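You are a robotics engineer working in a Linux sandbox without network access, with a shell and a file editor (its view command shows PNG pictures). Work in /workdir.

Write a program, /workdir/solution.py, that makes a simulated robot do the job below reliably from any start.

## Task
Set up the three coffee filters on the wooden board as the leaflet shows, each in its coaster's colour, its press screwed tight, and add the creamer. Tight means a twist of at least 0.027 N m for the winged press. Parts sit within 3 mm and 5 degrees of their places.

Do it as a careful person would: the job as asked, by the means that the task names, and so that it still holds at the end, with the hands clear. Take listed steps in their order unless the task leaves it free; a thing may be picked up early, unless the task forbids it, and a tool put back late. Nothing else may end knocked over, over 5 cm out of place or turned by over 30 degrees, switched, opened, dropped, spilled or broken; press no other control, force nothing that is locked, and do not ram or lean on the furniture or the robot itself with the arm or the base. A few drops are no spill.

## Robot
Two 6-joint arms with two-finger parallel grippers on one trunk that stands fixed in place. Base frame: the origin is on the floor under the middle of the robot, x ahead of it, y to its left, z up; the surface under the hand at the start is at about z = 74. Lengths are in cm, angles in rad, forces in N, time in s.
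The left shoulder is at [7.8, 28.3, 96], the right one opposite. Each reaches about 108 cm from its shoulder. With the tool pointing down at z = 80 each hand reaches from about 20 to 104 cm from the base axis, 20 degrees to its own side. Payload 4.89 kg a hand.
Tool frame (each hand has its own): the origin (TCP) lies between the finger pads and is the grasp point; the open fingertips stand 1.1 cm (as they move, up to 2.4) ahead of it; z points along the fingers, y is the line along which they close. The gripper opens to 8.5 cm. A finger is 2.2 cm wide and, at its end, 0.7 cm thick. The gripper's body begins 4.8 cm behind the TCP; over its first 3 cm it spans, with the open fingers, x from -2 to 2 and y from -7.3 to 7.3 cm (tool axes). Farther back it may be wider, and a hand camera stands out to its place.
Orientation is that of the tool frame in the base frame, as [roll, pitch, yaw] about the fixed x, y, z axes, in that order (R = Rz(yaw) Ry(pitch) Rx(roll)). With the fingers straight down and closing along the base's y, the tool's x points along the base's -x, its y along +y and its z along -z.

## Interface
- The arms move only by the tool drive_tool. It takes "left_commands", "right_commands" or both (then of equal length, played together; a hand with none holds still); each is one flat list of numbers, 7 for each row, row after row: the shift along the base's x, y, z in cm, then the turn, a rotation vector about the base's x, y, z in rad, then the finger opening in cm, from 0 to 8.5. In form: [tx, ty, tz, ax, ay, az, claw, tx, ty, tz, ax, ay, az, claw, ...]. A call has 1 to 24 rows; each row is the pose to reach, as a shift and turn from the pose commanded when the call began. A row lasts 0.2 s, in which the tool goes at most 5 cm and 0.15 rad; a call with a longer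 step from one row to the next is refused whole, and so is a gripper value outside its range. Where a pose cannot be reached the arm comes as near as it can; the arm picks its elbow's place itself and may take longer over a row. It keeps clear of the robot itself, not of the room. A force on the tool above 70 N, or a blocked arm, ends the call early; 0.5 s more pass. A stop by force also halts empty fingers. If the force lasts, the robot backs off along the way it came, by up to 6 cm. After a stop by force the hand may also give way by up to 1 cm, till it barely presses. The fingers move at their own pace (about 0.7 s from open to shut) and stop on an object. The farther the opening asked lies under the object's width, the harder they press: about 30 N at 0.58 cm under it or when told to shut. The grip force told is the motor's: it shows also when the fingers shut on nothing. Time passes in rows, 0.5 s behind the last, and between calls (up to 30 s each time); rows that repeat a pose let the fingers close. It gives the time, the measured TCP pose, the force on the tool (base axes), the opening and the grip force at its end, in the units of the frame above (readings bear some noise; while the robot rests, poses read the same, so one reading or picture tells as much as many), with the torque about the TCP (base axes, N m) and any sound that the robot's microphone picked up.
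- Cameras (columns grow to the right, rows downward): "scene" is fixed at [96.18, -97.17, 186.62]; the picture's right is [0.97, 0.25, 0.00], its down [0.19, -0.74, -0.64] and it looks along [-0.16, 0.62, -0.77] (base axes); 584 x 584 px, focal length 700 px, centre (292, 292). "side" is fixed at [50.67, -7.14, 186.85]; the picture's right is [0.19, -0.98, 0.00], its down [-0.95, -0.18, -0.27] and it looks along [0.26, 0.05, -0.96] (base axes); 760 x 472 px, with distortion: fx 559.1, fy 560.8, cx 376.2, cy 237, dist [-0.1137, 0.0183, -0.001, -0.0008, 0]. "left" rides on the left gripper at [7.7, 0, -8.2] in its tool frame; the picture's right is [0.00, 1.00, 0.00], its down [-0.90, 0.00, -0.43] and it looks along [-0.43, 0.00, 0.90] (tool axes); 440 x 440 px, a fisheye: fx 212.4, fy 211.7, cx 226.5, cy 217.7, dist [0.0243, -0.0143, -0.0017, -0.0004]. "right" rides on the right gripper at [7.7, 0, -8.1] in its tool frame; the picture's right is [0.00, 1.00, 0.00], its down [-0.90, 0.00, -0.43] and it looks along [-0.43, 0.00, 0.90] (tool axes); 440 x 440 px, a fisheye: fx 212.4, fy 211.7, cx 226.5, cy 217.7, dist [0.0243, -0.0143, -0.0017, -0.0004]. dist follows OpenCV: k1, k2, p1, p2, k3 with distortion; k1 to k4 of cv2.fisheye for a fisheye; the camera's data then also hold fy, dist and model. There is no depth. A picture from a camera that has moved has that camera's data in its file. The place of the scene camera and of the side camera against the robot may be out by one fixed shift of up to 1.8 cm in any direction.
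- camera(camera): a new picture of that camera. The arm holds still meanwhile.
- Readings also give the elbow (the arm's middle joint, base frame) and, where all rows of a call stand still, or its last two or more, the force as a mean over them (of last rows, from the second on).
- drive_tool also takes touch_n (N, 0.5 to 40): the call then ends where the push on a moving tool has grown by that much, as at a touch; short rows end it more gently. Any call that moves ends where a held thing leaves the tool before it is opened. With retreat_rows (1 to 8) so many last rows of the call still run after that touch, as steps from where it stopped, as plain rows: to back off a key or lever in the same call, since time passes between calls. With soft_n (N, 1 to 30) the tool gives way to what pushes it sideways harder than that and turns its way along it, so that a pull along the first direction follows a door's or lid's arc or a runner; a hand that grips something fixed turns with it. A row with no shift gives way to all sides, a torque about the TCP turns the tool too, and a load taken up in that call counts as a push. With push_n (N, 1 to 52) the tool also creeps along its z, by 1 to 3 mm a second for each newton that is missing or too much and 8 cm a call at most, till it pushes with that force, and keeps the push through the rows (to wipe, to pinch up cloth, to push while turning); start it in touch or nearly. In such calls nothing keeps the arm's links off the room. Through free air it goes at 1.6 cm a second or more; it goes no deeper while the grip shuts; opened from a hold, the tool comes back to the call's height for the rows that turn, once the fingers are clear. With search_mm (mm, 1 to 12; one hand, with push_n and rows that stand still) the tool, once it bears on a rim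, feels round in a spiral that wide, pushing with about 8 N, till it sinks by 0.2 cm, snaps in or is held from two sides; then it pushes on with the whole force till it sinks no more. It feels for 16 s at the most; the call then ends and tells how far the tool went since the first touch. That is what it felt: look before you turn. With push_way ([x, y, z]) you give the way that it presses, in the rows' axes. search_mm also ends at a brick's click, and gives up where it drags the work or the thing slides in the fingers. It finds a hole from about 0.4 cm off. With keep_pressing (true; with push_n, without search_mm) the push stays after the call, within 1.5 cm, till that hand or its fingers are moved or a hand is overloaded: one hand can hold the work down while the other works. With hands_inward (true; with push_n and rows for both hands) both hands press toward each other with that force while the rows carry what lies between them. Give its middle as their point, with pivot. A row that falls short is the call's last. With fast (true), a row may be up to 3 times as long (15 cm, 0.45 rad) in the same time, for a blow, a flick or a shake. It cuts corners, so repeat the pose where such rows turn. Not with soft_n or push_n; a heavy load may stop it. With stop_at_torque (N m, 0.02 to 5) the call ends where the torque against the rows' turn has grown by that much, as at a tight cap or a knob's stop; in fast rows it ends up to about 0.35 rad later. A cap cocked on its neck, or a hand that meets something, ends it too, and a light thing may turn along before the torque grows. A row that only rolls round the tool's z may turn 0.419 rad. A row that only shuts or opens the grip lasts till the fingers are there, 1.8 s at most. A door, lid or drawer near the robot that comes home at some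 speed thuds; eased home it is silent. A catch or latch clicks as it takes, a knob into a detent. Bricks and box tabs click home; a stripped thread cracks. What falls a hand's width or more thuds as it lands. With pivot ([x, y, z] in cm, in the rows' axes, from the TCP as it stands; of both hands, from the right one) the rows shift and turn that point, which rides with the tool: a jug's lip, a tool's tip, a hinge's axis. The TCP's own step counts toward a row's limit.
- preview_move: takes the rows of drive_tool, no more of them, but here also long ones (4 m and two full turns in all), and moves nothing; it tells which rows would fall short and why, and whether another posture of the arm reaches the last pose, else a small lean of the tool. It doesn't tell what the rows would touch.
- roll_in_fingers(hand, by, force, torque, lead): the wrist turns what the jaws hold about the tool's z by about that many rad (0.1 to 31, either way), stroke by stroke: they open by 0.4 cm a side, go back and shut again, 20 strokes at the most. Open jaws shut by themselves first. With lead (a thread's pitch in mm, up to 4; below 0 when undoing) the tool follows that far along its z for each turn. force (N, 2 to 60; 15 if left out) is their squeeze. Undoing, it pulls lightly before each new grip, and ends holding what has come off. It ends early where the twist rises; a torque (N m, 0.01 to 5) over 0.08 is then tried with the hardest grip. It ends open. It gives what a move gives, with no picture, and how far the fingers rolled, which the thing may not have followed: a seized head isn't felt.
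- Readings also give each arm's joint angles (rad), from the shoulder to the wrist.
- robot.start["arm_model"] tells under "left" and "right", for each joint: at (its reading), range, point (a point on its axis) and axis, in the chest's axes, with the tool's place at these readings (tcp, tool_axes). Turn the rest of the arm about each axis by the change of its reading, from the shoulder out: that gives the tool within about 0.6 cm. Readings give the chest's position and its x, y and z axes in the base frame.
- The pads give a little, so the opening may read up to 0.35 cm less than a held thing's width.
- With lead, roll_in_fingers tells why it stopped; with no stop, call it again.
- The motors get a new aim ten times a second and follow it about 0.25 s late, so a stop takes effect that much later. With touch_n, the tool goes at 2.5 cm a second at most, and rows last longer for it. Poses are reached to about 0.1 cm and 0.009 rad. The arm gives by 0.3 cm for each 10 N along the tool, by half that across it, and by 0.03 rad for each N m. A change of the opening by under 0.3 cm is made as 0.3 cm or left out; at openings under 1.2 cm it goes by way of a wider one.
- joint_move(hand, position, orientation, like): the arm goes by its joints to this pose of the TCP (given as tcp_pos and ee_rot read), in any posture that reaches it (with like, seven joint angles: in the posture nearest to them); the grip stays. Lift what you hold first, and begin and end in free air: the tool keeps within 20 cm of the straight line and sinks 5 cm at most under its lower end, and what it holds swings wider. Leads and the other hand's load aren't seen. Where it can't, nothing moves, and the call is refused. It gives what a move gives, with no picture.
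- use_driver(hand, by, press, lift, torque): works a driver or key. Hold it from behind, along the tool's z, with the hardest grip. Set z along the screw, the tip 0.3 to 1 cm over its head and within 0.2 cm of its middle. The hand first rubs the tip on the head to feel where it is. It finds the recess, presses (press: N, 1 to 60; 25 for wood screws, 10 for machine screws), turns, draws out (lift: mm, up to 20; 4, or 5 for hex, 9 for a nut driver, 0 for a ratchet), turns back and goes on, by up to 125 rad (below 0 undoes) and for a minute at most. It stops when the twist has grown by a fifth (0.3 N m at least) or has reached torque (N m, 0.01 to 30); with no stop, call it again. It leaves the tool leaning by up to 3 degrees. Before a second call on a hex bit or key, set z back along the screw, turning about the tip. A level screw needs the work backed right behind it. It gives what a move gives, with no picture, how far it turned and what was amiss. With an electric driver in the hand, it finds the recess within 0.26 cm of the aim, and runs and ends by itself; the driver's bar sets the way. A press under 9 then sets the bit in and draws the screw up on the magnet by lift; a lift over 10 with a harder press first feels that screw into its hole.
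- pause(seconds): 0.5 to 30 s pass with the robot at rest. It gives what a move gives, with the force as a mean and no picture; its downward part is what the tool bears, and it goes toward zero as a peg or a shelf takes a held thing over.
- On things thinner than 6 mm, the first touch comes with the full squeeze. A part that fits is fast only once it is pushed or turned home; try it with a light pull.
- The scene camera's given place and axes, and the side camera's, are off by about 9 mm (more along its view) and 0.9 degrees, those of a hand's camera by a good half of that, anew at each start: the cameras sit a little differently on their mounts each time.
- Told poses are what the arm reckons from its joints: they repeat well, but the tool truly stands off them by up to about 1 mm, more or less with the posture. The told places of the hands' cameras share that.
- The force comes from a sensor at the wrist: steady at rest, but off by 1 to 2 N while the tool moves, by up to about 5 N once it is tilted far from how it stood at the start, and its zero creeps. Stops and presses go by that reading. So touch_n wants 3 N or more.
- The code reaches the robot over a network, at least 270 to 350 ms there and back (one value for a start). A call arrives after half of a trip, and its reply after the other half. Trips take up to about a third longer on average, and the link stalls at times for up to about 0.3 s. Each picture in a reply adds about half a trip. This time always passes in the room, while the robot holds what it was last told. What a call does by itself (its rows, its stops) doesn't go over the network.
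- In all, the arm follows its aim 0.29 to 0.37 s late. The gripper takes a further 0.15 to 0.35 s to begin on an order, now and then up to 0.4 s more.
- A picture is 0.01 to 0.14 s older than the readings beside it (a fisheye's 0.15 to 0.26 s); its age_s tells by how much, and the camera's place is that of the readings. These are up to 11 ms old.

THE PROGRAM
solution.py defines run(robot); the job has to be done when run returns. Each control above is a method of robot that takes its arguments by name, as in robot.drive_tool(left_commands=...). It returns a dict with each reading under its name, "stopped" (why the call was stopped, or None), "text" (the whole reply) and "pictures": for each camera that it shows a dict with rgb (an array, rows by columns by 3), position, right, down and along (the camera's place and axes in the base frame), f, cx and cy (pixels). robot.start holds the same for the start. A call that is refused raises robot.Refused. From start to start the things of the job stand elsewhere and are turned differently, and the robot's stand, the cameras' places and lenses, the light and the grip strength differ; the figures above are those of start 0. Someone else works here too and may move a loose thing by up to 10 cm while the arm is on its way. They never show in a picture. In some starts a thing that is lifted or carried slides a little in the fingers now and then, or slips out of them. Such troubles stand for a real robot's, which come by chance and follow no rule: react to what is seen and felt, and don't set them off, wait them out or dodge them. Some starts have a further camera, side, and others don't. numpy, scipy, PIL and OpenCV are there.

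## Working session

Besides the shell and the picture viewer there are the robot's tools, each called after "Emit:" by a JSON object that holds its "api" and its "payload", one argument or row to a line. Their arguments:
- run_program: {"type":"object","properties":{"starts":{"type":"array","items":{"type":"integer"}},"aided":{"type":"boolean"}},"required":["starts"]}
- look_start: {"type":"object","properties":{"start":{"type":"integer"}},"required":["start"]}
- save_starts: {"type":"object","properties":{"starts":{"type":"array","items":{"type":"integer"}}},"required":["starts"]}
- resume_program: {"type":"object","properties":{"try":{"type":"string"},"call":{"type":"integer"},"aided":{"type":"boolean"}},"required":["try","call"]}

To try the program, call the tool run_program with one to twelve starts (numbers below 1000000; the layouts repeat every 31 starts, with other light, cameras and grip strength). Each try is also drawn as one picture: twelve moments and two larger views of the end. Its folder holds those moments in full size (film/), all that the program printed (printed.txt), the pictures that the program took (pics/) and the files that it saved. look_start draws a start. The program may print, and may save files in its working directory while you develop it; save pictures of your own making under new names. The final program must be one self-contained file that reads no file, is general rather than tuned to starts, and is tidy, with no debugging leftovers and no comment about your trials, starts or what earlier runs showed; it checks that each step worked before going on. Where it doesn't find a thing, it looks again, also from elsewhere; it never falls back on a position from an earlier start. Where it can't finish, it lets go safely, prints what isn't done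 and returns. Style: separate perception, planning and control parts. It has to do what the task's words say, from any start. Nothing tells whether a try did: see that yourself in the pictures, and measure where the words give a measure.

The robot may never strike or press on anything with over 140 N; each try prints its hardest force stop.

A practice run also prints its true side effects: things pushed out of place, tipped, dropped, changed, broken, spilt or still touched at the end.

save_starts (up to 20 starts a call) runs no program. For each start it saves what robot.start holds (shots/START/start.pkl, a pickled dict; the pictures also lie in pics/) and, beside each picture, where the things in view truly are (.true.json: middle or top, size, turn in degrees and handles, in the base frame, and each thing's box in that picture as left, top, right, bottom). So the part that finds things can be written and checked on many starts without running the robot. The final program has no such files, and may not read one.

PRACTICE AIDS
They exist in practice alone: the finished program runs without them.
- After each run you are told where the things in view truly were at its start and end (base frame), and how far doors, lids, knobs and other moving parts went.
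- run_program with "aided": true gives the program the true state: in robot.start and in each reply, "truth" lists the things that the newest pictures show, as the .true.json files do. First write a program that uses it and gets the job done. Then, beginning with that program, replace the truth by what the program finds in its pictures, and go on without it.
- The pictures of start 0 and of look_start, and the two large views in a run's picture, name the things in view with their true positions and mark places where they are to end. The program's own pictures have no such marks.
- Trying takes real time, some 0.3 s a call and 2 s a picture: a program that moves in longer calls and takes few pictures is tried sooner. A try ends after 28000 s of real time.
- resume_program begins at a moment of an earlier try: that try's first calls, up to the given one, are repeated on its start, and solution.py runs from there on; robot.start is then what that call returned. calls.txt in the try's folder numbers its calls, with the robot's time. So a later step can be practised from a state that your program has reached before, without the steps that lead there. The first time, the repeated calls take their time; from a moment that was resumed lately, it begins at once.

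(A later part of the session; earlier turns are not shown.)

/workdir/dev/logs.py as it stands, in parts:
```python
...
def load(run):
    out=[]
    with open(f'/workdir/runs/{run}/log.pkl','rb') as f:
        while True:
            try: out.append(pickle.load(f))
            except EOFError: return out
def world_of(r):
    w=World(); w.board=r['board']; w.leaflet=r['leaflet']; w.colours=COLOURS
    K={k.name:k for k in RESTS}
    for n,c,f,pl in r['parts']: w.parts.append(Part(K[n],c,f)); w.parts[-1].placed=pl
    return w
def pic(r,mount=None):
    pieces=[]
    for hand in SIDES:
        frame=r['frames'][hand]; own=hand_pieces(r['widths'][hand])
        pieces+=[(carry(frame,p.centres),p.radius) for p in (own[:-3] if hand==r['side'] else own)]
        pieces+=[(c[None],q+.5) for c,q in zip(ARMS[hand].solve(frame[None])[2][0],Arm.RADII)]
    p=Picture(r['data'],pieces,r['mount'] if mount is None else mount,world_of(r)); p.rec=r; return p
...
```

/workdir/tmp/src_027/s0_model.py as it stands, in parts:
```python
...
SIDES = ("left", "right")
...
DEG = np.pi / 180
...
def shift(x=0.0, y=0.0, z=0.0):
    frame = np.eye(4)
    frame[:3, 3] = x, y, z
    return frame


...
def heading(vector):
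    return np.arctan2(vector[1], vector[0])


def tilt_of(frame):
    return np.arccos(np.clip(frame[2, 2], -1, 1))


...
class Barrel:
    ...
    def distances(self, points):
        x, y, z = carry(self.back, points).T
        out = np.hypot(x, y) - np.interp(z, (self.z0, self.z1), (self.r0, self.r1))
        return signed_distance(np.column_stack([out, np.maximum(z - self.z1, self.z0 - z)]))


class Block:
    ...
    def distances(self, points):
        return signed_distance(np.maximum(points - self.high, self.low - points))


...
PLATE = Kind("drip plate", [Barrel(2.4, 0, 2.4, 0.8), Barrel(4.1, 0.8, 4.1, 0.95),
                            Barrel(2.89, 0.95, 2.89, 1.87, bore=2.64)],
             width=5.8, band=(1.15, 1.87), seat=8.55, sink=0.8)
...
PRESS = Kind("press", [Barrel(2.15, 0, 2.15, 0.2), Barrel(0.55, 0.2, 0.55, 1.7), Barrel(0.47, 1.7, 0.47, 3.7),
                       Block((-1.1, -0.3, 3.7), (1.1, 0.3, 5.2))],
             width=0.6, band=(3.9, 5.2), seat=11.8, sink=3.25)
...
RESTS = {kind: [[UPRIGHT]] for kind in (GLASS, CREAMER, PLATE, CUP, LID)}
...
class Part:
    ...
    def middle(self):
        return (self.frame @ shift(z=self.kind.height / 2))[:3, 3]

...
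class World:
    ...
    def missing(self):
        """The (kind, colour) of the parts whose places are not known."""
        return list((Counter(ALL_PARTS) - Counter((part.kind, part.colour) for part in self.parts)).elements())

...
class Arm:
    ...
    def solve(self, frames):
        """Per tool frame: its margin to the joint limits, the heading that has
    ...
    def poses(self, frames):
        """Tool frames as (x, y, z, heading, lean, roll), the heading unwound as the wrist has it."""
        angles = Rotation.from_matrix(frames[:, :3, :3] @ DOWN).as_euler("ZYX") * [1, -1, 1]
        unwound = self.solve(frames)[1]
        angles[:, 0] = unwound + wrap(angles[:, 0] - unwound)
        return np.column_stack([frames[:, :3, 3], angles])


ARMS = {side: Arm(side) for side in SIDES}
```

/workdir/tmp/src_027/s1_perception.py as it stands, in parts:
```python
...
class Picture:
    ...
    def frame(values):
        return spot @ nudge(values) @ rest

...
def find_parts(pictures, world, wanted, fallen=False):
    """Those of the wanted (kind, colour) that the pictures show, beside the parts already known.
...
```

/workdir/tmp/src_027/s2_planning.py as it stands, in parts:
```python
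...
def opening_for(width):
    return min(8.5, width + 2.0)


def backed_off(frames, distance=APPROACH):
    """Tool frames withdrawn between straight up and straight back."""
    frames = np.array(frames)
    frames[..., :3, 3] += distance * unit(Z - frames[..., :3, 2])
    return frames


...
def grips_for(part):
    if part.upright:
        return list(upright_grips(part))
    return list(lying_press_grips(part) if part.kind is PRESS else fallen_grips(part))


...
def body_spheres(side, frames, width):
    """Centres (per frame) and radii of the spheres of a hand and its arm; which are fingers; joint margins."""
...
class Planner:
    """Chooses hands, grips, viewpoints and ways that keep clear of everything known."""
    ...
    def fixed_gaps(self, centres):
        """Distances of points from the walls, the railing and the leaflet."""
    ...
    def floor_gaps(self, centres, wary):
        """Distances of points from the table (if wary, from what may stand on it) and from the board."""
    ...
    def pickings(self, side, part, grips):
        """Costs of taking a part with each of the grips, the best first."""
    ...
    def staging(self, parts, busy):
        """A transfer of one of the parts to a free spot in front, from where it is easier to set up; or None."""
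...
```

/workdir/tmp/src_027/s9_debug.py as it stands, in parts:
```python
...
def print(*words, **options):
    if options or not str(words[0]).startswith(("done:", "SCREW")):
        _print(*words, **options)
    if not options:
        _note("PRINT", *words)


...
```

```bash
cd /workdir; for r in 36 37 41 43 44 48 50 52; do echo "== $r"; grep "PRINT INJECT" runs/027_start$r/trace.txt | cut -c1-100; done; grep -h "SCREW off" runs/027_*/trace.txt | awk '{printf "%s ", $NF}'; cat dev/tr.sh dev/v.py
```

```text
== 36
[ 176   397.8] PRINT INJECT blue drip plate at [87.7 -5.9 81. ] lean 0
[ 201   448.1] PRINT INJECT blue drip plate at [ 73.5 -21.   89.8] lean -1
[ 335   741.7] PRINT INJECT blue cup at [ 70.5 -38.5  82.4] lean 0
[ 709  1551.0] PRINT INJECT red lid at [73.   0.1 98.4] lean 15
== 37
[  51   110.7] PRINT INJECT glass at [60.5  4.4 84.3] lean 0
== 41
[ 103   229.8] PRINT INJECT glass at [ 77.1 -14.3  90.5] lean 35
== 43
[ 107   252.6] PRINT INJECT creamer at [ 73.7 -30.   86.5] lean 42
[ 205   482.6] PRINT INJECT glass at [90.6 28.2 87.5] lean 35
[ 309   733.3] PRINT INJECT gold drip plate at [ 73.3 -10.7  89.8] lean 0
[ 402  1016.3] PRINT INJECT gold drip plate at [ 49.5 -32.6  82. ] lean -18
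== 44
[ 109   253.1] PRINT INJECT creamer at [ 71.9 -15.4  88.3] lean 35
[ 188   453.8] PRINT INJECT creamer at [ 66.5 -17.4  86.6] lean 15
[ 381   886.1] PRINT INJECT red cup at [73.  10.5 92.8] lean -1
[ 438  1025.5] PRINT INJECT red cup at [58.9  6.1 87.1] lean 0
== 48
[ 133   298.6] PRINT INJECT gold drip plate at [ 90.9 -12.3  80.2] lean 0
[ 158   347.5] PRINT INJECT gold drip plate at [73.6  4.6 89.8] lean 0
[ 200   461.0] PRINT INJECT gold drip plate at [82.1  1.4 89.9] lean 32
[ 287   665.6] PRINT INJECT blue drip plate at [90.9 41.8 84. ] lean 15
[ 313   714.2] PRINT INJECT blue drip plate at [76.7 -7.2 90.3] lean 15
== 50
[ 129   289.6] PRINT INJECT glass at [65.9 34.5 85.5] lean 15
[ 198   478.8] PRINT INJECT creamer at [52.8  1.2 84. ] lean 15
[ 329   780.2] PRINT INJECT creamer at [ 53.1 -11.1  82.1] lean 0
[ 384   903.6] PRINT INJECT creamer at [ 53. -11.  83.] lean 0
[ 409   957.8] PRINT INJECT creamer at [ 53.  -11.   81.8] lean 2
== 52
[ 620  1388.1] PRINT INJECT blue lid at [53.8 33.4 83. ] lean 0
[ 642  1429.6] PRINT INJECT blue lid at [54.1 33.6 81.9] lean 0
0.05 0.05 0.02 0.22 0.12 0.11 0.09 0.08 0.02 0.1 0.02 0.12 0.03 0.12 0.04 0.15 0.07 0.15 0.21 0.04 #!/bin/bash
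# tr.sh run pattern nth before after
f=/workdir/runs/$1/trace.txt; n=$(grep -n "$2" $f | sed -n "${3:-1}p" | cut -d: -f1)
sed -n "$((n-${4:-20})),$((n+${5:-3}))p" $f | sed -e 's/follow<//; s/<do<run//; s/<attempt<work//; s/<set_up<attempt//; s/stopped in row/STOP/; s/true-believed/t-b/; s/  */ /g' | cut -c1-${W:-170}
from logs import *
import os
def show(run,idx,kind=None,size=440,full=True):
    L=load(run); ims=[]
    for i in idx:
        r=L[i]; p=pic(r); w=world_of(r); im=bright(p.rgb).copy()
        outline(im,p.clear,(255,0,255))
        for q in w.parts:
            if np.linalg.norm(q.middle-p.eye)<28: draw_part(im,p,q)
        cv2.putText(im,f'{i} {r["where"][:30]}',(4,14),0,.45,(255,255,0),1)
        ims.append(im)
    return ims
if __name__=='__main__':
    ims=[]
    for a in sys.argv[1:]:
        run,idx=a.split(':'); ims+=show(run,[int(i) for i in idx.split(',')])
    if os.path.exists('/workdir/tmp/a.png'): os.remove('/workdir/tmp/a.png')
    grid(ims,min(3,len(ims)))
```

```bash
cd /workdir/dev && cat > t_last.py <<'EOF'
from logs import *
# the loose parts that were left over, as last believed and as they truly were
for run in sys.argv[1:]:
    L=load(run); r=L[-1]; w=world_of(r); print('==',run,'board',w.board[:2,3],'leaflet',w.leaflet[:2,3],round(heading(w.leaflet[:,0])/DEG), len(L))
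    T={}
    for q in L:
        for t in q['truth'] or []: T[t['name'],round(t['centre'][0]/4),round(t['centre'][1]/4)]=(q['index'],t)
    for p in w.parts:
        if not p.placed and (not p.upright and p.kind is not PRESS or p.middle[0]>105 or p.kind is PLATE):
            ts=[t for (n,_,_),t in T.items() if p.kind.name.split()[-1] in n and np.linalg.norm(np.array(t[1]['centre'])-p.middle)<3]
            t=max(ts,key=lambda t:t[0])[1] if ts else None
            print('  ',p,p.middle,'tilt %.0f bearing %.0f'%(tilt_of(p.frame)/DEG,p.bearing/DEG),'true',t and (t['centre'],t['tilt']))
EOF
python3 t_last.py 027_start37 027_start41 027_start44 027_start48 027_start50
```

```text
== 027_start37 board [73.02  5.02] leaflet [97.82 -0.38] 1 151
   blue drip plate [89.19 24.57 74.94] tilt 0 bearing 0 true ([89.2, 24.5, 74.9], 0)
   glass [111.01  26.04  77.75] tilt 0 bearing -0 true ([111.0, 26.0, 77.8], 0)
== 027_start41 board [73.07 -5.03] leaflet [100.3  -16.07] 5 129
   blue drip plate [100.76  31.38  74.93] tilt 0 bearing -0 true ([100.7, 31.3, 74.9], 0)
   glass [ 70.47 -15.25  76.67] tilt 87 bearing -43 true None
== 027_start44 board [73.09 -0.01] leaflet [95.18 -5.94] -1 276
   creamer [63.27 -9.69 76.21] tilt 85 bearing 62 true ([63.2, -9.7, 76.2], 83)
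== 027_start48 board [73.07  4.92] leaflet [100.8   -1.99] -5 328
   gold drip plate [81.8   1.89 74.94] tilt 180 bearing -180 true ([83.4, 3.0, 74.9], 180)
   blue cup [79.39 -3.38 80.  ] tilt 133 bearing -1 true None
== 027_start50 board [73.08 -5.05] leaflet [99.92 -7.19] 9 202
   gold drip plate [ 90.44 -27.15  74.94] tilt 0 bearing 0 true ([90.4, -27.1, 74.9], 0)
   blue drip plate [90.78  5.11 74.93] tilt 0 bearing -0 true ([90.7, 5.1, 74.9], 0)
   glass [ 71.86 -17.53  76.67] tilt 87 bearing -32 true None
   glass [75.38 -9.42 76.67] tilt 87 bearing -92 true None
```

```bash
cd /workdir && dev/tr.sh 027_start41 "INJECT" 1 3 42 | grep -v "^\[.*\] [LR] " | cut -c1-120; cd dev; python3 - <<'EOF'
from logs import *
L=load('027_start41')
for r in L[33:62]:
    g=[(p[2]@shift(z=3.75))[:3,3] for p in r['parts'] if p[0]=='glass' and not p[3]]
    t=[(t['centre'],t['tilt']) for t in r['truth'] if 'glass' in t['name'] and t['centre'][2]<79]
    print(r['index'],r['side'],r['where'][8:50],g,t)
EOF
```

```text
[ 103 229.8] PRINT INJECT glass at [ 77.1 -14.3 90.5] lean 35
[ 104 231.3] PRINT trouble with the glass of the blue filter: it slipped out of the fingers
[ 109 239.2] LOOK 33 left look_at<circle_round<views_of<inspect
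[ 111 243.0] LOOK 34 left look_at<circle_round<views_of<inspect
[ 113 247.6] LOOK 35 left look_at<circle_round<views_of<inspect
[ 115 250.4] LOOK 36 left look_at<circle_round<views_of<inspect
[ 117 255.0] LOOK 37 left look_at<circle_round<views_of<inspect
[ 119 259.6] LOOK 38 left look_at<circle_round<views_of<inspect
[ 121 262.1] LOOK 39 left look_at<circle_round<views_of<inspect
[ 123 265.9] LOOK 40 left look_at<circle_round<views_of<inspect
[ 125 270.1] LOOK 41 left look_at<circle_round<views_of<inspect
[ 125 270.1] STACK 3 glass {'loose': True} [-0.01 0.03 0.01] support 0.24
[ 125 270.1] TRUTH stack glass t-b [-0.07 10.52 0.04] true [73.0, -5.0, 79.6] tilt 0 / 0.3 yaw 18.0 / 0
[ 127 272.8] LOOK 42 left look_at<circle_round<search<inspect
[ 129 277.0] LOOK 43 left look_at<circle_round<search<inspect
[ 131 288.6] LOOK 44 left look_at<circle_round<search<inspect
[ 133 291.0] LOOK 45 left look_at<circle_round<search<inspect
[ 135 295.6] LOOK 46 left look_at<circle_round<search<inspect
[ 135 295.6] STACK 3 glass {'loose': True} [-0.05 0.02 -0.03] support 0.64
[ 135 295.6] TRUTH stack glass t-b [-0.07 0.01 0.08] true [73.0, -5.0, 79.6] tilt 0 / 0.7 yaw 18.0 / -30
[ 135 295.6] STACK 3 creamer {'loose': True} [ 0.14 -0.02 0.05] support 0.66
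[ 135 295.6] TRUTH stack creamer t-b [-0.09 -0.05 -0.07] true [73.1, -23.1, 78.3] tilt 0 / 1.1 yaw 133.0 / -120
[ 135 295.6] PRINT trouble with the glass of the blue filter: no hand can take the part
33 left circle_round<views_of<inspect [] [([88.2, -1.2, 76.7], 87)]
34 left circle_round<views_of<inspect [] [([88.2, -1.2, 76.7], 87)]
35 left circle_round<views_of<inspect [] [([88.2, -1.2, 76.7], 87)]
36 left circle_round<views_of<inspect [] [([88.2, -1.2, 76.7], 87)]
37 left circle_round<views_of<inspect [] [([88.2, -1.2, 76.7], 87)]
38 left circle_round<views_of<inspect [] [([88.2, -1.2, 76.7], 87)]
39 left circle_round<views_of<inspect [] [([88.2, -1.2, 76.7], 87)]
40 left circle_round<views_of<inspect [] [([88.2, -1.2, 76.7], 87)]
41 left circle_round<views_of<inspect [] [([88.2, -1.2, 76.7], 87)]
42 left circle_round<search<inspect [] [([88.2, -1.2, 76.7], 87)]
43 left circle_round<search<inspect [] [([88.2, -1.2, 76.7], 87)]
44 left circle_round<search<inspect [] [([88.2, -1.2, 76.7], 87)]
45 left circle_round<search<inspect [] [([88.2, -1.2, 76.7], 87)]
46 left circle_round<search<inspect [] [([88.2, -1.2, 76.7], 87)]
47 left circle_round<recover<attempt [array([ 70.47, -15.25,  76.67])] [([88.2, -1.2, 76.7], 87)]
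48 left circle_round<recover<attempt [array([ 70.47, -15.25,  76.67])] [([88.2, -1.2, 76.7], 87)]
49 left circle_round<recover<attempt [array([ 70.47, -15.25,  76.67])] [([88.2, -1.2, 76.7], 87)]
50 left circle_round<recover<attempt [array([ 70.47, -15.25,  76.67])] [([88.2, -1.2, 76.7], 87)]
51 left ck<fetch<set_up [array([ 70.47, -15.25,  76.67])] [([88.2, -1.2, 76.7], 87)]
52 left ck<fetch<set_up [array([ 70.47, -15.25,  76.67])] [([88.7, -3.8, 76.7], 87)]
53 left g<set_up<attempt [array([ 70.47, -15.25,  76.67])] [([88.7, -3.8, 76.7], 87)]
54 left ttempt<work<do [array([ 70.47, -15.25,  76.67])] [([88.7, -3.8, 76.7], 87)]
55 right ck<fetch<set_up [array([ 70.47, -15.25,  76.67])] [([88.7, -3.8, 76.7], 87)]
56 right ck<fetch<set_up [array([ 70.47, -15.25,  76.67])] [([88.7, -3.8, 76.7], 87)]
57 right g<set_up<attempt [array([ 70.47, -15.25,  76.67])] [([84.3, 10.7, 76.7], 87)]
58 right ttempt<work<do [array([ 70.47, -15.25,  76.67])] [([84.3, 10.7, 76.7], 87)]
59 right ck<fetch<set_up [array([ 70.47, -15.25,  76.67])] [([84.3, 10.7, 76.7], 87)]
60 right ck<fetch<set_up [array([ 70.47, -15.25,  76.67])] [([84.3, 10.7, 76.7], 87)]
61 right g<set_up<attempt [array([ 70.47, -15.25,  76.67])] [([84.3, 10.7, 76.7], 87)]
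```

```bash
cd /workdir/dev && python3 v.py 027_start41:42,43,44,45,46,47
```

```text
(no output)
```

View /workdir/tmp/a.png

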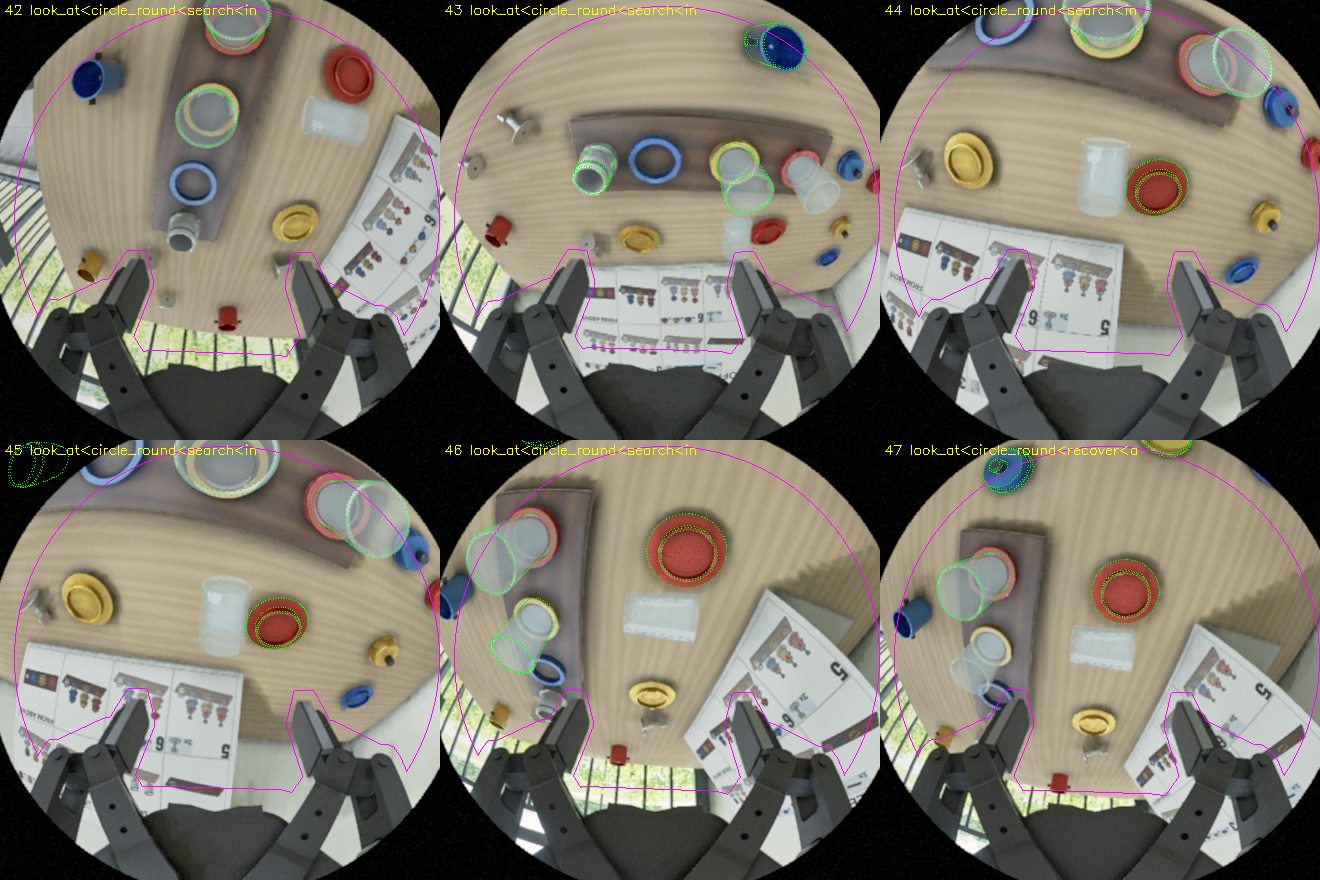

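```bash
cd /workdir/dev && cat > t_find.py <<'EOF'
from logs import *
import s1_perception as S, time
_settle,_spots=S.settle_on,S.coloured_spots
def settle(pictures,sightings,colour,others,free=False):
    part,support=_settle(pictures,sightings,colour,others,free)
    print('   settle',len(sightings),'free' if free else '',part and (str(part),part.middle,round(tilt_of(part.frame)/DEG),round(part.bearing/DEG),part.note))
    return part,support
def spots(*a):
    s=_spots(*a); print('  spots',np.array(s).round(0).tolist()); return s
S.settle_on,S.coloured_spots=settle,spots
if __name__=='__main__':
  for a in sys.argv[1:]:
    run,idx=a.split(':'); L=load(run); R=[L[int(i)] for i in idx.split(',')]
    w=world_of(R[-1]); t=time.time(); print(a,'missing',[(k.name,c) for k,c in w.missing()])
    F=find_parts([pic(r) for r in R],w,w.missing(),fallen=True)
    print(' found',[(str(p),p.middle,round(tilt_of(p.frame)/DEG)) for p in F],round(time.time()-t))
    for t in R[-1]['truth']:
        if not any(t['name'].split()[-1] in p.kind.name and np.linalg.norm(p.middle-t['centre'])<1.5 for p in w.parts): print(' true',t['name'],t['centre'],t['tilt'])
EOF
export OMP_NUM_THREADS=1; python3 t_find.py 027_start41:42,43 027_start41:44,45,46; python3 - <<'EOF'
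from logs import *
L=load('027_start50')
last=None
for r in L:
    g=[((p[2]@shift(z=3.75 if p[0]=='glass' else 2.5))[:3,3].round(0).tolist(),round(tilt_of(p[2])/DEG)) for p in r['parts'] if p[0] in('glass','creamer') and not p[3]]
    t=[(np.round(t['centre']).tolist(),t['tilt']) for t in r['truth'] if ('glass' in t['name'] or 'creamer' in t['name']) and abs(t['centre'][2]-79.6)>.2]
    if g!=last and r['index']<125 and r['load'] is None: print(r['index'],r['where'][8:32],g,'T',t); last=g
EOF
```

```text
027_start41:42,43 missing [('glass', 'grey')]
  spots [[92.0, -1.0], [73.0, -9.0], [70.0, -16.0], [76.0, -18.0], [70.0, -20.0], [79.0, -2.0], [69.0, -27.0], [78.0, -24.0]]
   settle 26  ('glass', array([88.37, -1.11, 76.67]), 87, 11, (2416, np.float64(0.86), np.float64(0.47), False))
   settle 0  None
   settle 0  None
   settle 0  None
   settle 0  None
   settle 0  None
   settle 0  None
   settle 0  None
   settle 198 free ('glass', array([88.34, -1.12, 76.72]), 89, 11, (2281, np.float64(0.83), np.float64(0.48), True))
   settle 0 free None
   settle 0 free None
 found [('glass', array([88.37, -1.11, 76.67]), 87)] 8
 true short glass [88.2, -1.2, 76.7] 87
027_start41:44,45,46 missing [('glass', 'grey')]
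  spots [[89.0, -1.0], [68.0, -22.0], [71.0, -18.0], [73.0, -13.0], [79.0, -4.0], [75.0, 2.0]]
   settle 26  ('glass', array([88.38, -1.15, 76.67]), 87, 12, (10072, np.float64(0.94), np.float64(0.48), False))
   settle 11  ('glass', array([ 70.47, -15.25,  76.67]), 87, -43, (171, np.float64(0.74), np.float64(0.49), False))
   settle 10  ('glass', array([ 72.06, -17.78,  76.67]), 87, 76, (185, np.float64(0.82), np.float64(0.39), False))
   settle 0  None
   settle 0  None
   settle 0  None
   settle 191 free ('glass', array([88.37, -1.15, 76.72]), 87, 11, (9375, np.float64(0.88), np.float64(0.49), True))
   settle 0 free None
   settle 45 free ('glass', array([ 72.68, -15.84,  77.7 ]), 64, 60, (160, np.float64(0.74), np.float64(0.33), True))
 found [('glass', array([ 70.47, -15.25,  76.67]), 87)] 5
 true short glass [88.2, -1.2, 76.7] 87
0 rd<get_bearings<attempt< [] T [([66.0, 35.0, 78.0], 0), ([71.0, 17.0, 78.0], 0), ([83.0, 21.0, 78.0], 0), ([94.0, 34.0, 76.0], 0)]
19 ck<fetch<set_up [([84.0, 21.0, 78.0], 0), ([66.0, 35.0, 78.0], 0), ([71.0, 17.0, 78.0], 0), ([94.0, 34.0, 77.0], 0)] T [([66.0, 35.0, 78.0], 0), ([71.0, 17.0, 78.0], 0), ([83.0, 21.0, 78.0], 0), ([94.0, 34.0, 76.0], 0)]
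22 ttempt<work<do [([84.0, 21.0, 78.0], 0), ([66.0, 35.0, 78.0], 0), ([94.0, 34.0, 77.0], 0)] T [([66.0, 35.0, 78.0], 0), ([83.0, 21.0, 78.0], 0), ([94.0, 34.0, 76.0], 0)]
24 ck<fetch<set_up [([83.0, 21.0, 78.0], 0), ([66.0, 35.0, 78.0], 0), ([94.0, 34.0, 77.0], 0)] T [([66.0, 35.0, 78.0], 0), ([83.0, 21.0, 78.0], 0), ([94.0, 34.0, 76.0], 0)]
25 circle_round<search<insp [([66.0, 35.0, 78.0], 0), ([94.0, 34.0, 77.0], 0)] T [([66.0, 35.0, 78.0], 0), ([83.0, 20.0, 78.0], 0), ([94.0, 34.0, 76.0], 0)]
30 ck<fetch<set_up [([66.0, 35.0, 78.0], 0), ([94.0, 34.0, 77.0], 0), ([84.0, 24.0, 77.0], 87)] T [([66.0, 35.0, 78.0], 0), ([83.0, 20.0, 78.0], 0), ([94.0, 34.0, 76.0], 0)]
31 circle_round<search<fetc [([66.0, 35.0, 78.0], 0), ([94.0, 34.0, 77.0], 0)] T [([66.0, 35.0, 78.0], 0), ([83.0, 20.0, 78.0], 0), ([94.0, 34.0, 76.0], 0)]
36 ck<fetch<set_up [([66.0, 35.0, 78.0], 0), ([94.0, 34.0, 77.0], 0), ([84.0, 20.0, 78.0], 0)] T [([66.0, 35.0, 78.0], 0), ([83.0, 20.0, 78.0], 0), ([94.0, 34.0, 76.0], 0)]
37 ck<fetch<set_up [([66.0, 35.0, 78.0], 0), ([94.0, 34.0, 77.0], 0), ([83.0, 20.0, 78.0], 0)] T [([66.0, 35.0, 78.0], 0), ([83.0, 20.0, 78.0], 0), ([94.0, 34.0, 76.0], 0)]
38 circle_round<views_of<in [([66.0, 35.0, 78.0], 0), ([94.0, 34.0, 77.0], 0)] T [([66.0, 35.0, 78.0], 0), ([81.0, 17.0, 77.0], 87), ([94.0, 34.0, 76.0], 0)]
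46 ck<fetch<set_up [([66.0, 35.0, 78.0], 0), ([94.0, 34.0, 77.0], 0), ([72.0, -18.0, 77.0], 87)] T [([66.0, 35.0, 78.0], 0), ([81.0, 17.0, 77.0], 87), ([94.0, 34.0, 76.0], 0)]
48 circle_round<search<insp [([94.0, 34.0, 77.0], 0), ([72.0, -18.0, 77.0], 87)] T [([66.0, 34.0, 78.0], 0), ([81.0, 17.0, 77.0], 87), ([94.0, 34.0, 76.0], 0)]
53 ck<fetch<set_up [([94.0, 34.0, 77.0], 0), ([72.0, -18.0, 77.0], 87), ([66.0, 34.0, 78.0], 0)] T [([66.0, 34.0, 78.0], 0), ([81.0, 17.0, 77.0], 87), ([94.0, 34.0, 76.0], 0)]
55 circle_round<search<insp [([94.0, 34.0, 77.0], 0), ([72.0, -18.0, 77.0], 87)] T [([74.0, 21.0, 77.0], 87), ([80.0, 15.0, 77.0], 87), ([94.0, 34.0, 76.0], 0)]
60 ck<make_room<fetch [([94.0, 34.0, 77.0], 0), ([72.0, -18.0, 77.0], 87), ([74.0, 21.0, 77.0], 87)] T [([74.0, 21.0, 77.0], 87), ([80.0, 15.0, 77.0], 87), ([94.0, 34.0, 76.0], 0)]
61 circle_round<search<fetc [([94.0, 34.0, 77.0], 0), ([72.0, -18.0, 77.0], 87)] T [([74.0, 21.0, 77.0], 87), ([80.0, 15.0, 77.0], 87), ([94.0, 34.0, 76.0], 0)]
66 circle_round<recover<att [([94.0, 34.0, 77.0], 0), ([72.0, -18.0, 77.0], 87), ([75.0, -9.0, 77.0], 87)] T [([74.0, 21.0, 77.0], 87), ([80.0, 15.0, 77.0], 87), ([94.0, 34.0, 76.0], 0)]
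70 circle_round<search<insp [([72.0, -18.0, 77.0], 87), ([75.0, -9.0, 77.0], 87)] T [([57.0, 16.0, 77.0], 87), ([80.0, 15.0, 77.0], 87), ([55.0, 0.0, 76.0], 83)]
75 ck<make_room<fetch [([72.0, -18.0, 77.0], 87), ([75.0, -9.0, 77.0], 87), ([55.0, 0.0, 76.0], 85)] T [([57.0, 16.0, 77.0], 87), ([80.0, 15.0, 77.0], 87), ([55.0, 0.0, 76.0], 83)]
78 circle_round<search<put_ [([72.0, -18.0, 77.0], 87), ([75.0, -9.0, 77.0], 87)] T [([57.0, 16.0, 77.0], 87), ([80.0, 15.0, 77.0], 87), ([53.0, -11.0, 76.0], 84)]
83 ck<make_room<fetch [([72.0, -18.0, 77.0], 87), ([75.0, -9.0, 77.0], 87), ([53.0, -11.0, 76.0], 85)] T [([57.0, 16.0, 77.0], 87), ([80.0, 15.0, 77.0], 87), ([53.0, -11.0, 76.0], 84)]
86 ck<make_room<fetch [([72.0, -18.0, 77.0], 87), ([75.0, -9.0, 77.0], 87), ([53.0, -11.0, 76.0], 0)] T [([57.0, 16.0, 77.0], 87), ([80.0, 15.0, 77.0], 87), ([53.0, -11.0, 76.0], 0)]
90 ck<make_room<fetch [([72.0, -18.0, 77.0], 87), ([75.0, -9.0, 77.0], 87), ([53.0, -11.0, 77.0], 0)] T [([57.0, 16.0, 77.0], 87), ([80.0, 15.0, 77.0], 87), ([53.0, -11.0, 76.0], 0)]
92 ck<make_room<fetch [([72.0, -18.0, 77.0], 87), ([75.0, -9.0, 77.0], 87), ([53.0, -11.0, 76.0], 0)] T [([57.0, 16.0, 77.0], 87), ([80.0, 15.0, 77.0], 87), ([53.0, -11.0, 76.0], 0)]
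93 ck<make_room<fetch [([72.0, -18.0, 77.0], 87), ([75.0, -9.0, 77.0], 87), ([53.0, -11.0, 77.0], 0)] T [([57.0, 16.0, 77.0], 87), ([80.0, 15.0, 77.0], 87), ([53.0, -11.0, 76.0], 0)]
95 ck<make_room<fetch [([72.0, -18.0, 77.0], 87), ([75.0, -9.0, 77.0], 87), ([53.0, -11.0, 76.0], 0)] T [([57.0, 16.0, 77.0], 87), ([80.0, 15.0, 77.0], 87), ([53.0, -11.0, 76.0], 0)]
96 ck<make_room<fetch [([72.0, -18.0, 77.0], 87), ([75.0, -9.0, 77.0], 87), ([53.0, -11.0, 77.0], 0)] T [([57.0, 16.0, 77.0], 87), ([80.0, 15.0, 77.0], 87), ([53.0, -11.0, 76.0], 0)]
98 circle_round<recover<att [([72.0, -18.0, 77.0], 87), ([75.0, -9.0, 77.0], 87), ([53.0, -11.0, 76.0], 0)] T [([57.0, 16.0, 77.0], 87), ([80.0, 15.0, 77.0], 87), ([53.0, -11.0, 76.0], 0)]
101 circle_round<search<insp [([72.0, -18.0, 77.0], 87), ([75.0, -9.0, 77.0], 87)] T [([57.0, 16.0, 77.0], 87), ([80.0, 15.0, 77.0], 87), ([53.0, -11.0, 76.0], 0)]
106 ck<make_room<fetch [([72.0, -18.0, 77.0], 87), ([75.0, -9.0, 77.0], 87), ([53.0, -11.0, 77.0], 0)] T [([57.0, 16.0, 77.0], 87), ([80.0, 15.0, 77.0], 87), ([53.0, -11.0, 76.0], 0)]
109 ck<make_room<fetch [([72.0, -18.0, 77.0], 87), ([75.0, -9.0, 77.0], 87), ([53.0, -11.0, 76.0], 0)] T [([57.0, 16.0, 77.0], 87), ([80.0, 15.0, 77.0], 87), ([53.0, -11.0, 76.0], 0)]
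110 ck<make_room<fetch [([72.0, -18.0, 77.0], 87), ([75.0, -9.0, 77.0], 87), ([53.0, -11.0, 77.0], 0)] T [([57.0, 16.0, 77.0], 87), ([80.0, 15.0, 77.0], 87), ([53.0, -11.0, 76.0], 0)]
112 ck<make_room<fetch [([72.0, -18.0, 77.0], 87), ([75.0, -9.0, 77.0], 87), ([53.0, -11.0, 76.0], 0)] T [([57.0, 16.0, 77.0], 87), ([80.0, 15.0, 77.0], 87), ([53.0, -11.0, 76.0], 0)]
113 ck<make_room<fetch [([72.0, -18.0, 77.0], 87), ([75.0, -9.0, 77.0], 87), ([53.0, -11.0, 77.0], 0)] T [([57.0, 16.0, 77.0], 87), ([80.0, 15.0, 77.0], 87), ([53.0, -11.0, 76.0], 0)]
115 circle_round<search<insp [([72.0, -18.0, 77.0], 87), ([75.0, -9.0, 77.0], 87)] T [([57.0, 16.0, 77.0], 87), ([80.0, 15.0, 77.0], 87), ([53.0, -11.0, 76.0], 0)]
120 ck<make_room<fetch [([72.0, -18.0, 77.0], 87), ([75.0, -9.0, 77.0], 87), ([53.0, -11.0, 77.0], 0)] T [([57.0, 16.0, 77.0], 87), ([80.0, 15.0, 77.0], 87), ([53.0, -11.0, 76.0], 0)]
123 circle_round<search<insp [([72.0, -18.0, 77.0], 87), ([75.0, -9.0, 77.0], 87)] T [([57.0, 16.0, 77.0], 87), ([80.0, 15.0, 77.0], 87), ([57.0, -11.0, 76.0], 83)]
```

```bash
cd /workdir/dev && cat > t_why.py <<'EOF'
from logs import *
def reasons(pl,side,part,grips):
    """for the reachable grips: the best gap to each class of obstacle"""
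    w=pl.world; out=[]
    frames=np.array([g.frame for g in grips]); m=np.minimum(ARMS[side].solve(frames)[0],ARMS[side].solve(backed_off(frames))[0])
    for g,mm in zip(grips,m):
        if mm<0: continue
        c,rad,near,_=body_spheres(side,np.array([g.frame,backed_off(g.frame)]),opening_for(g.width))
        table,board=pl.floor_gaps(c,False)
        gaps={'fixed':(pl.fixed_gaps(c)-rad).min(),'table':(table-rad)[:,~near].min(),'board':(board-rad).min()}
        for p in w.parts:
            d=(p.distances(c.reshape(-1,3)).reshape(2,-1)-rad)
            gaps[str(p)+('*' if p is part else '')]=min(gaps.get(str(p),99),(d[:,~near] if p is part else d).min())
        k=min(gaps,key=gaps.get); out.append((round(gaps[k],1),k,g.width,(ARMS[side].poses(g.frame[None])[0,3:]/DEG).round().tolist()))
    return len(out),sorted(out,reverse=True)[:4]
def why(w,part,busy='left'):
    pl=Planner(w); grips=grips_for(part); print(part,part.middle,'tilt %.0f bearing %.0f'%(tilt_of(part.frame)/DEG,part.bearing/DEG),len(grips),'grips')
    for side in SIDES if grips else ():
        op=pl.pickings(side,part,grips)
        print(' ',side,'ok',len(op),'reachable',*reasons(pl,side,part,grips))
    t=pl.staging([part],busy); print('  staging',t and (t.side,t.grip.width,round(t.cost,1)))
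    return pl,grips
if __name__=='__main__':
  np.set_printoptions(legacy='1.25')
  for a in sys.argv[1:]:
    run,i,name=a.split(':'); r=load(run)[int(i)]; w=world_of(r); print('==',a,'board',w.board[:2,3],'leaflet',w.leaflet[:2,3],round(heading(w.leaflet[:,0])/DEG))
    for p in w.parts:
        if name in str(p) and not p.placed: why(w,p)
EOF
export OMP_NUM_THREADS=1; python3 t_why.py 027_start37:-1:glass 027_start44:-1:creamer "027_start48:-1:gold drip"; cd ..; dev/tr.sh 027_start37 "glass is not where" 1 6 1;  grep -B1 "fell short" runs/027_start37/trace.txt | cut -c1-170 | head -3;  grep -B1 "fell short" runs/027_start41/trace.txt | cut -c1-170 | head -3
```

```text
== 027_start37:-1:glass board [73.02  5.02] leaflet [97.82 -0.38] 1
glass [111.01  26.04  77.75] tilt 0 bearing -0 360 grips
  left ok 0 reachable 16 [(0.0, 'fixed', 5.64, [150.0, -63.0, -0.0]), (0.0, 'fixed', 5.64, [-30.0, 63.0, 0.0]), (-0.1, 'fixed', 5.64, [150.0, -56.0, -0.0]), (-0.1, 'fixed', 5.64, [-30.0, 56.0, 0.0])]
  right ok 0 reachable 0 []
  staging None
== 027_start44:-1:creamer board [73.09 -0.01] leaflet [95.18 -5.94] -1
creamer [63.27 -9.69 76.21] tilt 85 bearing 62 16 grips
  left ok 0 reachable 16 [(-0.1, 'blue drip plate', 4.56, [62.0, 5.0, -0.0]), (-0.1, 'blue drip plate', 4.56, [-118.0, -5.0, 0.0]), (-0.8, 'blue drip plate', 4.56, [62.0, -5.0, 0.0]), (-1.0, 'gold cup', 4.56, [-118.0, 5.0, 0.0])]
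  right ok 0 reachable 16 [(-0.1, 'blue drip plate', 4.56, [62.0, 5.0, -0.0]), (-0.1, 'blue drip plate', 4.56, [-118.0, -5.0, 0.0]), (-0.8, 'blue drip plate', 4.56, [62.0, -5.0, 0.0]), (-1.0, 'gold cup', 4.56, [-118.0, 5.0, 0.0])]
  staging None
== 027_start48:-1:gold drip board [73.07  4.92] leaflet [100.8   -1.99] -5
gold drip plate [81.8   1.89 74.94] tilt 180 bearing -180 240 grips
  left ok 0 reachable 123 [(0.0, 'board', 4.8, [75.0, -42.0, 0.0]), (0.0, 'board', 4.8, [75.0, -49.0, 0.0]), (0.0, 'board', 4.8, [75.0, -56.0, 0.0]), (0.0, 'board', 4.8, [75.0, -63.0, 0.0])]
  right ok 0 reachable 116 [(-1.7, 'blue cup', 4.8, [105.0, 35.0, 0.0]), (-1.7, 'blue cup', 4.8, [-75.0, -35.0, -0.0]), (-1.8, 'blue cup', 4.8, [-75.0, -63.0, -0.0]), (-1.9, 'blue cup', 4.8, [105.0, 56.0, 0.0])]
  staging None
[ 118 261.9] TRUTH regrip glass t-b [-0.12 0.02 0.05] true [103.3, 28.0, 77.8] tilt 0 / 0.0 yaw -127.0 / 0
[ 119 264.3] L 4 [102.27 28.56 85.98] [-30. 25. 0.] w 7.64 7.64 0.1 F [-0.3 -0.7 0.2] Tz 0.11 shift_to<grasp<pick
[ 120 267.6] L 12 {'touch_n': 4.0} [103.18 28.2 81.06] [-30. 25. -0.] w 7.64 7.64 0.1 F [ 0.2 -0.6 0.4] Tz 0.1 feel_to<grasp<pick<fetch
[ 121 267.6] LOOK 39 left grasp<pick<fetch<set_up
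[ 121 267.6] TRUTH regrip glass t-b [ 7.58 -1.98 0.05] true [111.0, 26.0, 77.8] tilt 0 / 0.0 yaw -129.0 / 0
[ 122 270.3] L 6 [101.92 28.94 87.9 ] [-30. 25. -0.] w 7.64 7.64 0.0 F [-0.6 0. 0. ] Tz 0.07 shift_to<grasp<pick
[ 122 270.3] PRINT the glass is not where it was
[ 123 272.5] L 6 [96.54 31.87 95.47] [-30. 20. -0.] w 7.64 7.64 0.1 F [ 0. -0.2 -0.1] Tz 0.05 go<look_at<circle_round
[ 142   313.2] L 7  [98.39 33.3  98.02] [-30.  10.   0.] w 8.5 8.53 0.0 F [-0.3  0.2  0.1] Tz 0.02   follow<shift_to<recover<attempt
[ 142   313.2] PRINT trouble with clearing up: the arm fell short of a pose
--
[ 142   319.5] L 7  [86.78  3.55 94.82] [-90.  -0.   0.] w 8.5 8.53 0.0 F [ 0.3  0.1 -0.4] Tz 0.0   follow<shift_to<recover<attempt
[ 142   319.5] PRINT trouble with clearing up: the arm fell short of a pose
[ 143   320.8] L 7  [86.7   3.64 95.56] [-90.   0.   0.] w 8.5 8.53 0.1 F [ 0.4  0.1 -0.1] Tz 0.0   follow<shift_to<recover<attempt
```

```bash
cd /workdir/dev && cat > t_hist.py <<'EOF'
from logs import *
# history of believed and true poses of the parts whose names contain a word
np.set_printoptions(legacy='1.25',precision=1)
run,word=sys.argv[1:3]; lo,hi=(int(v) for v in sys.argv[3:5]) if len(sys.argv)>3 else (0,9999)
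K={k.name:k for k in RESTS}; last=None; lastT=None
for r in load(run)[lo:hi]:
    if r['load'] and all(w in r['load'][0]+' red gold blue' for w in word.split()): continue
    B=[(tuple((f@shift(z=K[n].height/2))[:3,3].round(1).tolist()),round(tilt_of(f)/DEG),'P'*pl) for n,c,f,pl in r['parts'] if all(w in c+' '+n for w in word.split())]
    T=[(tuple(t['centre']),t['tilt']) for t in r['truth'] or [] if all(w in t['name'] for w in word.split())]
    def differs(a,b): return b is None or len(a)!=len(b) or any(min(np.linalg.norm(np.subtract(x[0],y[0]))+abs(x[1]-y[1])/10 for y in b)>.5 for x in a)
    db,dt=differs(B,last),bool(T) and differs(T,lastT)
    if db or dt: print(r['index'],round(r['time']),r['side'][0],r['where'].replace('look_at<','').replace('circle_round<','')[:22],B if db else '','T' if dt else '',T if dt else '')
    if db: last=B
    if dt: lastT=T
EOF
python3 t_hist.py 027_start48 "blue cup"; python3 t_hist.py 027_start48 "blue plate";  python3 t_hist.py 027_start48 "gold plate"
```

```text
0 9 r find_board<get_bearing [] T [((81.2, -27.0, 76.7), 0)]
19 99 l grasp<pick<fetch<set_u [((81.2, -27.0, 76.7), 0, '')]  
132 905 r set_up<attempt<work<do [((73.0, -5.6, 86.3), 0, 'P')] T [((72.9, -5.6, 86.3), 0)]
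174 1482 l aim<bring<set_up<attem  T [((77.6, -0.1, 89.9), 44)]
175 1485 l put_away<attempt<free_  T [((81.1, -2.6, 77.1), 105)]
196 1709 l search<inspect []  
229 1959 r recover<attempt [((79.4, -3.4, 80.0), 133, '')]  
0 9 r find_board<get_bearing [] T [((92.1, 47.3, 74.9), 0)]
19 99 l grasp<pick<fetch<set_u [((92.2, 47.3, 74.9), 0, '')]  
102 675 l search<inspect [] T [((93.1, 46.4, 74.9), 0)]
107 690 l grasp<pick<fetch<set_u [((93.2, 46.4, 74.9), 0, '')]  
110 724 l views_of<inspect [] T [((81.3, -7.8, 75.5), 13)]
121 800 r grasp<pick<fetch<set_u [((81.4, -7.9, 75.5), 14, '')]  
124 830 r set_up<attempt<work<do [((73.1, -5.6, 83.5), 0, 'P')] T [((72.9, -5.6, 83.6), 0)]
0 9 r find_board<get_bearing [] T [((90.8, -12.3, 74.9), 0)]
19 99 l grasp<pick<fetch<set_u [((90.9, -12.3, 74.9), 0, '')]  
41 308 r search<inspect []  
46 328 r grasp<pick<fetch<set_u [((90.7, -12.1, 74.9), 0, '')]  
49 358 r views_of<inspect [] T [((81.8, 1.9, 75.4), 172)]
63 446 r grasp<pick<make_room<f [((81.9, 1.8, 75.3), 171, '')]  
65 471 r views_of<inspect []  
76 525 r recover<attempt [((81.8, 1.9, 74.9), 180, '')]  
175 1485 l put_away<attempt<free_  T [((83.4, 3.0, 74.9), 180)]
```

```bash
cd /workdir && W=190 dev/tr.sh 027_start48 "the blue cup is not to be seen" 1 22 0; cd dev; python3 v.py 027_start48:171,172,173,174,175,177
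```

```text
[ 638 1451.7] L 6 {'touch_n': 3.0} [71.84 -6.93 94.04] [45. 15. -0.] w 0.8 1.56 29.4 F [ 1.1 -0.1 -0.8] Tz 0.06 feel_to<<genexpr><bring<set_up
[ 639 1453.5] L 4 {'touch_n': 3.0} [72.3 -6.51 94.03] [45. 15. 0.] w 0.8 1.56 29.4 F [ 0.8 -0.6 -0.9] Tz 0.07 feel_to<<genexpr><bring<set_up
[ 640 1456.0] L 10 {'touch_n': 3.0} [72.94 -5.79 93.81] [45. 4. -0.] w 0.8 1.56 29.7 F [ 0.8 -0.2 -1.1] Tz 0.02 STOP 8 (left hand): feel_to<<genexpr><bring<set_up
[ 641 1458.2] L 6 [73.24 -5.56 96.85] [45. -3. -0.] w 0.8 1.56 29.2 F [1.1 0.6 0.2] Tz -0.02 shift_to<bring<set_up
[ 642 1461.5] L 11 [78.66 -2.31 98.37] [45. -2. -0.] w 0.8 1.56 29.3 F [1. 0.2 0.1] Tz -0.01 go<aim<bring
[ 643 1461.5] LOOK 173 left aim<bring
[ 643 1461.5] LOAD moved [-0.04 -0.01 0.09] [ 0. -0.4 0. ]
[ 643 1461.5] TRUTH load blue lid t-b [-0.12 -0.11 0.04] true [78.6, -2.4, 95.3] tilt 0 / 0.5 yaw -144.0 / 44
[ 643 1461.5] STACK 1 blue cup {} [ 0.02 -0.08 0.01] support 0.57
[ 643 1461.5] TRUTH stack blue cup t-b [-0.09 0.1 -0.01] true [73.2, -5.5, 86.3] tilt 0 / 0.0 yaw 90.0 / 90
[ 644 1465.9] L 12 [73.37 -5.54 96.97] [31. -2. 0.] w 0.8 1.56 29.2 F [ 1.1 0.7 -0.5] Tz 0.01 go<bring<set_up
[ 645 1468.9] L 10 {'touch_n': 3.0} [71.61 -6.69 95.43] [30. 14. -0.] w 0.8 1.56 29.8 F [ 1.3 -0.5 -0.6] Tz 0.06 feel_to<<genexpr><bring<set_up
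[ 646 1471.1] L 6 {'touch_n': 3.0} [71.62 -6.65 94.1 ] [30. 15. -0.] w 0.8 1.56 29.1 F [ 0.9 -0.4 -0.3] Tz 0.04 feel_to<<genexpr><bring<set_up
[ 647 1472.9] L 4 {'touch_n': 3.0} [72.31 -6.15 94.18] [30. 14. 0.] w 0.8 1.56 29.8 F [ 0. -0.5 -0.4] Tz 0.04 feel_to<<genexpr><bring<set_up
[ 648 1476.1] L 10 {'touch_n': 3.0} [73.51 -5.49 93.73] [30. -1. -0.] w 0.8 1.56 29.7 F [ 0.4 0.4 -0.6] Tz 0.0 STOP 10 (left hand): feel_to<<genexpr><bring<set_up
[ 649 1478.3] L 6 [73.35 -5.65 96.88] [30. -2. -0.] w 0.8 1.56 29.0 F [ 1. 0.6 -0.6] Tz -0.02 shift_to<bring<set_up
[ 650 1481.6] L 11 [78.65 -2.29 98.45] [30. -2. -0.] w 0.8 1.56 29.8 F [ 0.6 0.1 -0.8] Tz 0.0 go<aim<bring
[ 651 1481.6] LOOK 174 left aim<bring
[ 651 1481.6] LOAD moved [-0.05 0. -0.03] [ 0. -0.3 0. ]
[ 651 1481.6] TRUTH load blue lid t-b [-0.23 -0.11 0.04] true [78.5, -2.4, 95.4] tilt 2 / 0.3 yaw -159.0 / 30
[ 651 1481.6] STACK 1 blue cup {} [-0.01 0.01 -0.05] support 0.28
[ 651 1481.6] TRUTH stack blue cup t-b [4.31 5.48 3.65] true [77.6, -0.1, 89.9] tilt 44 / 0.0 yaw 84.0 / 90
[ 651 1481.6] PRINT trouble with the lid of the blue filter: the blue cup is not to be seen at its place
```

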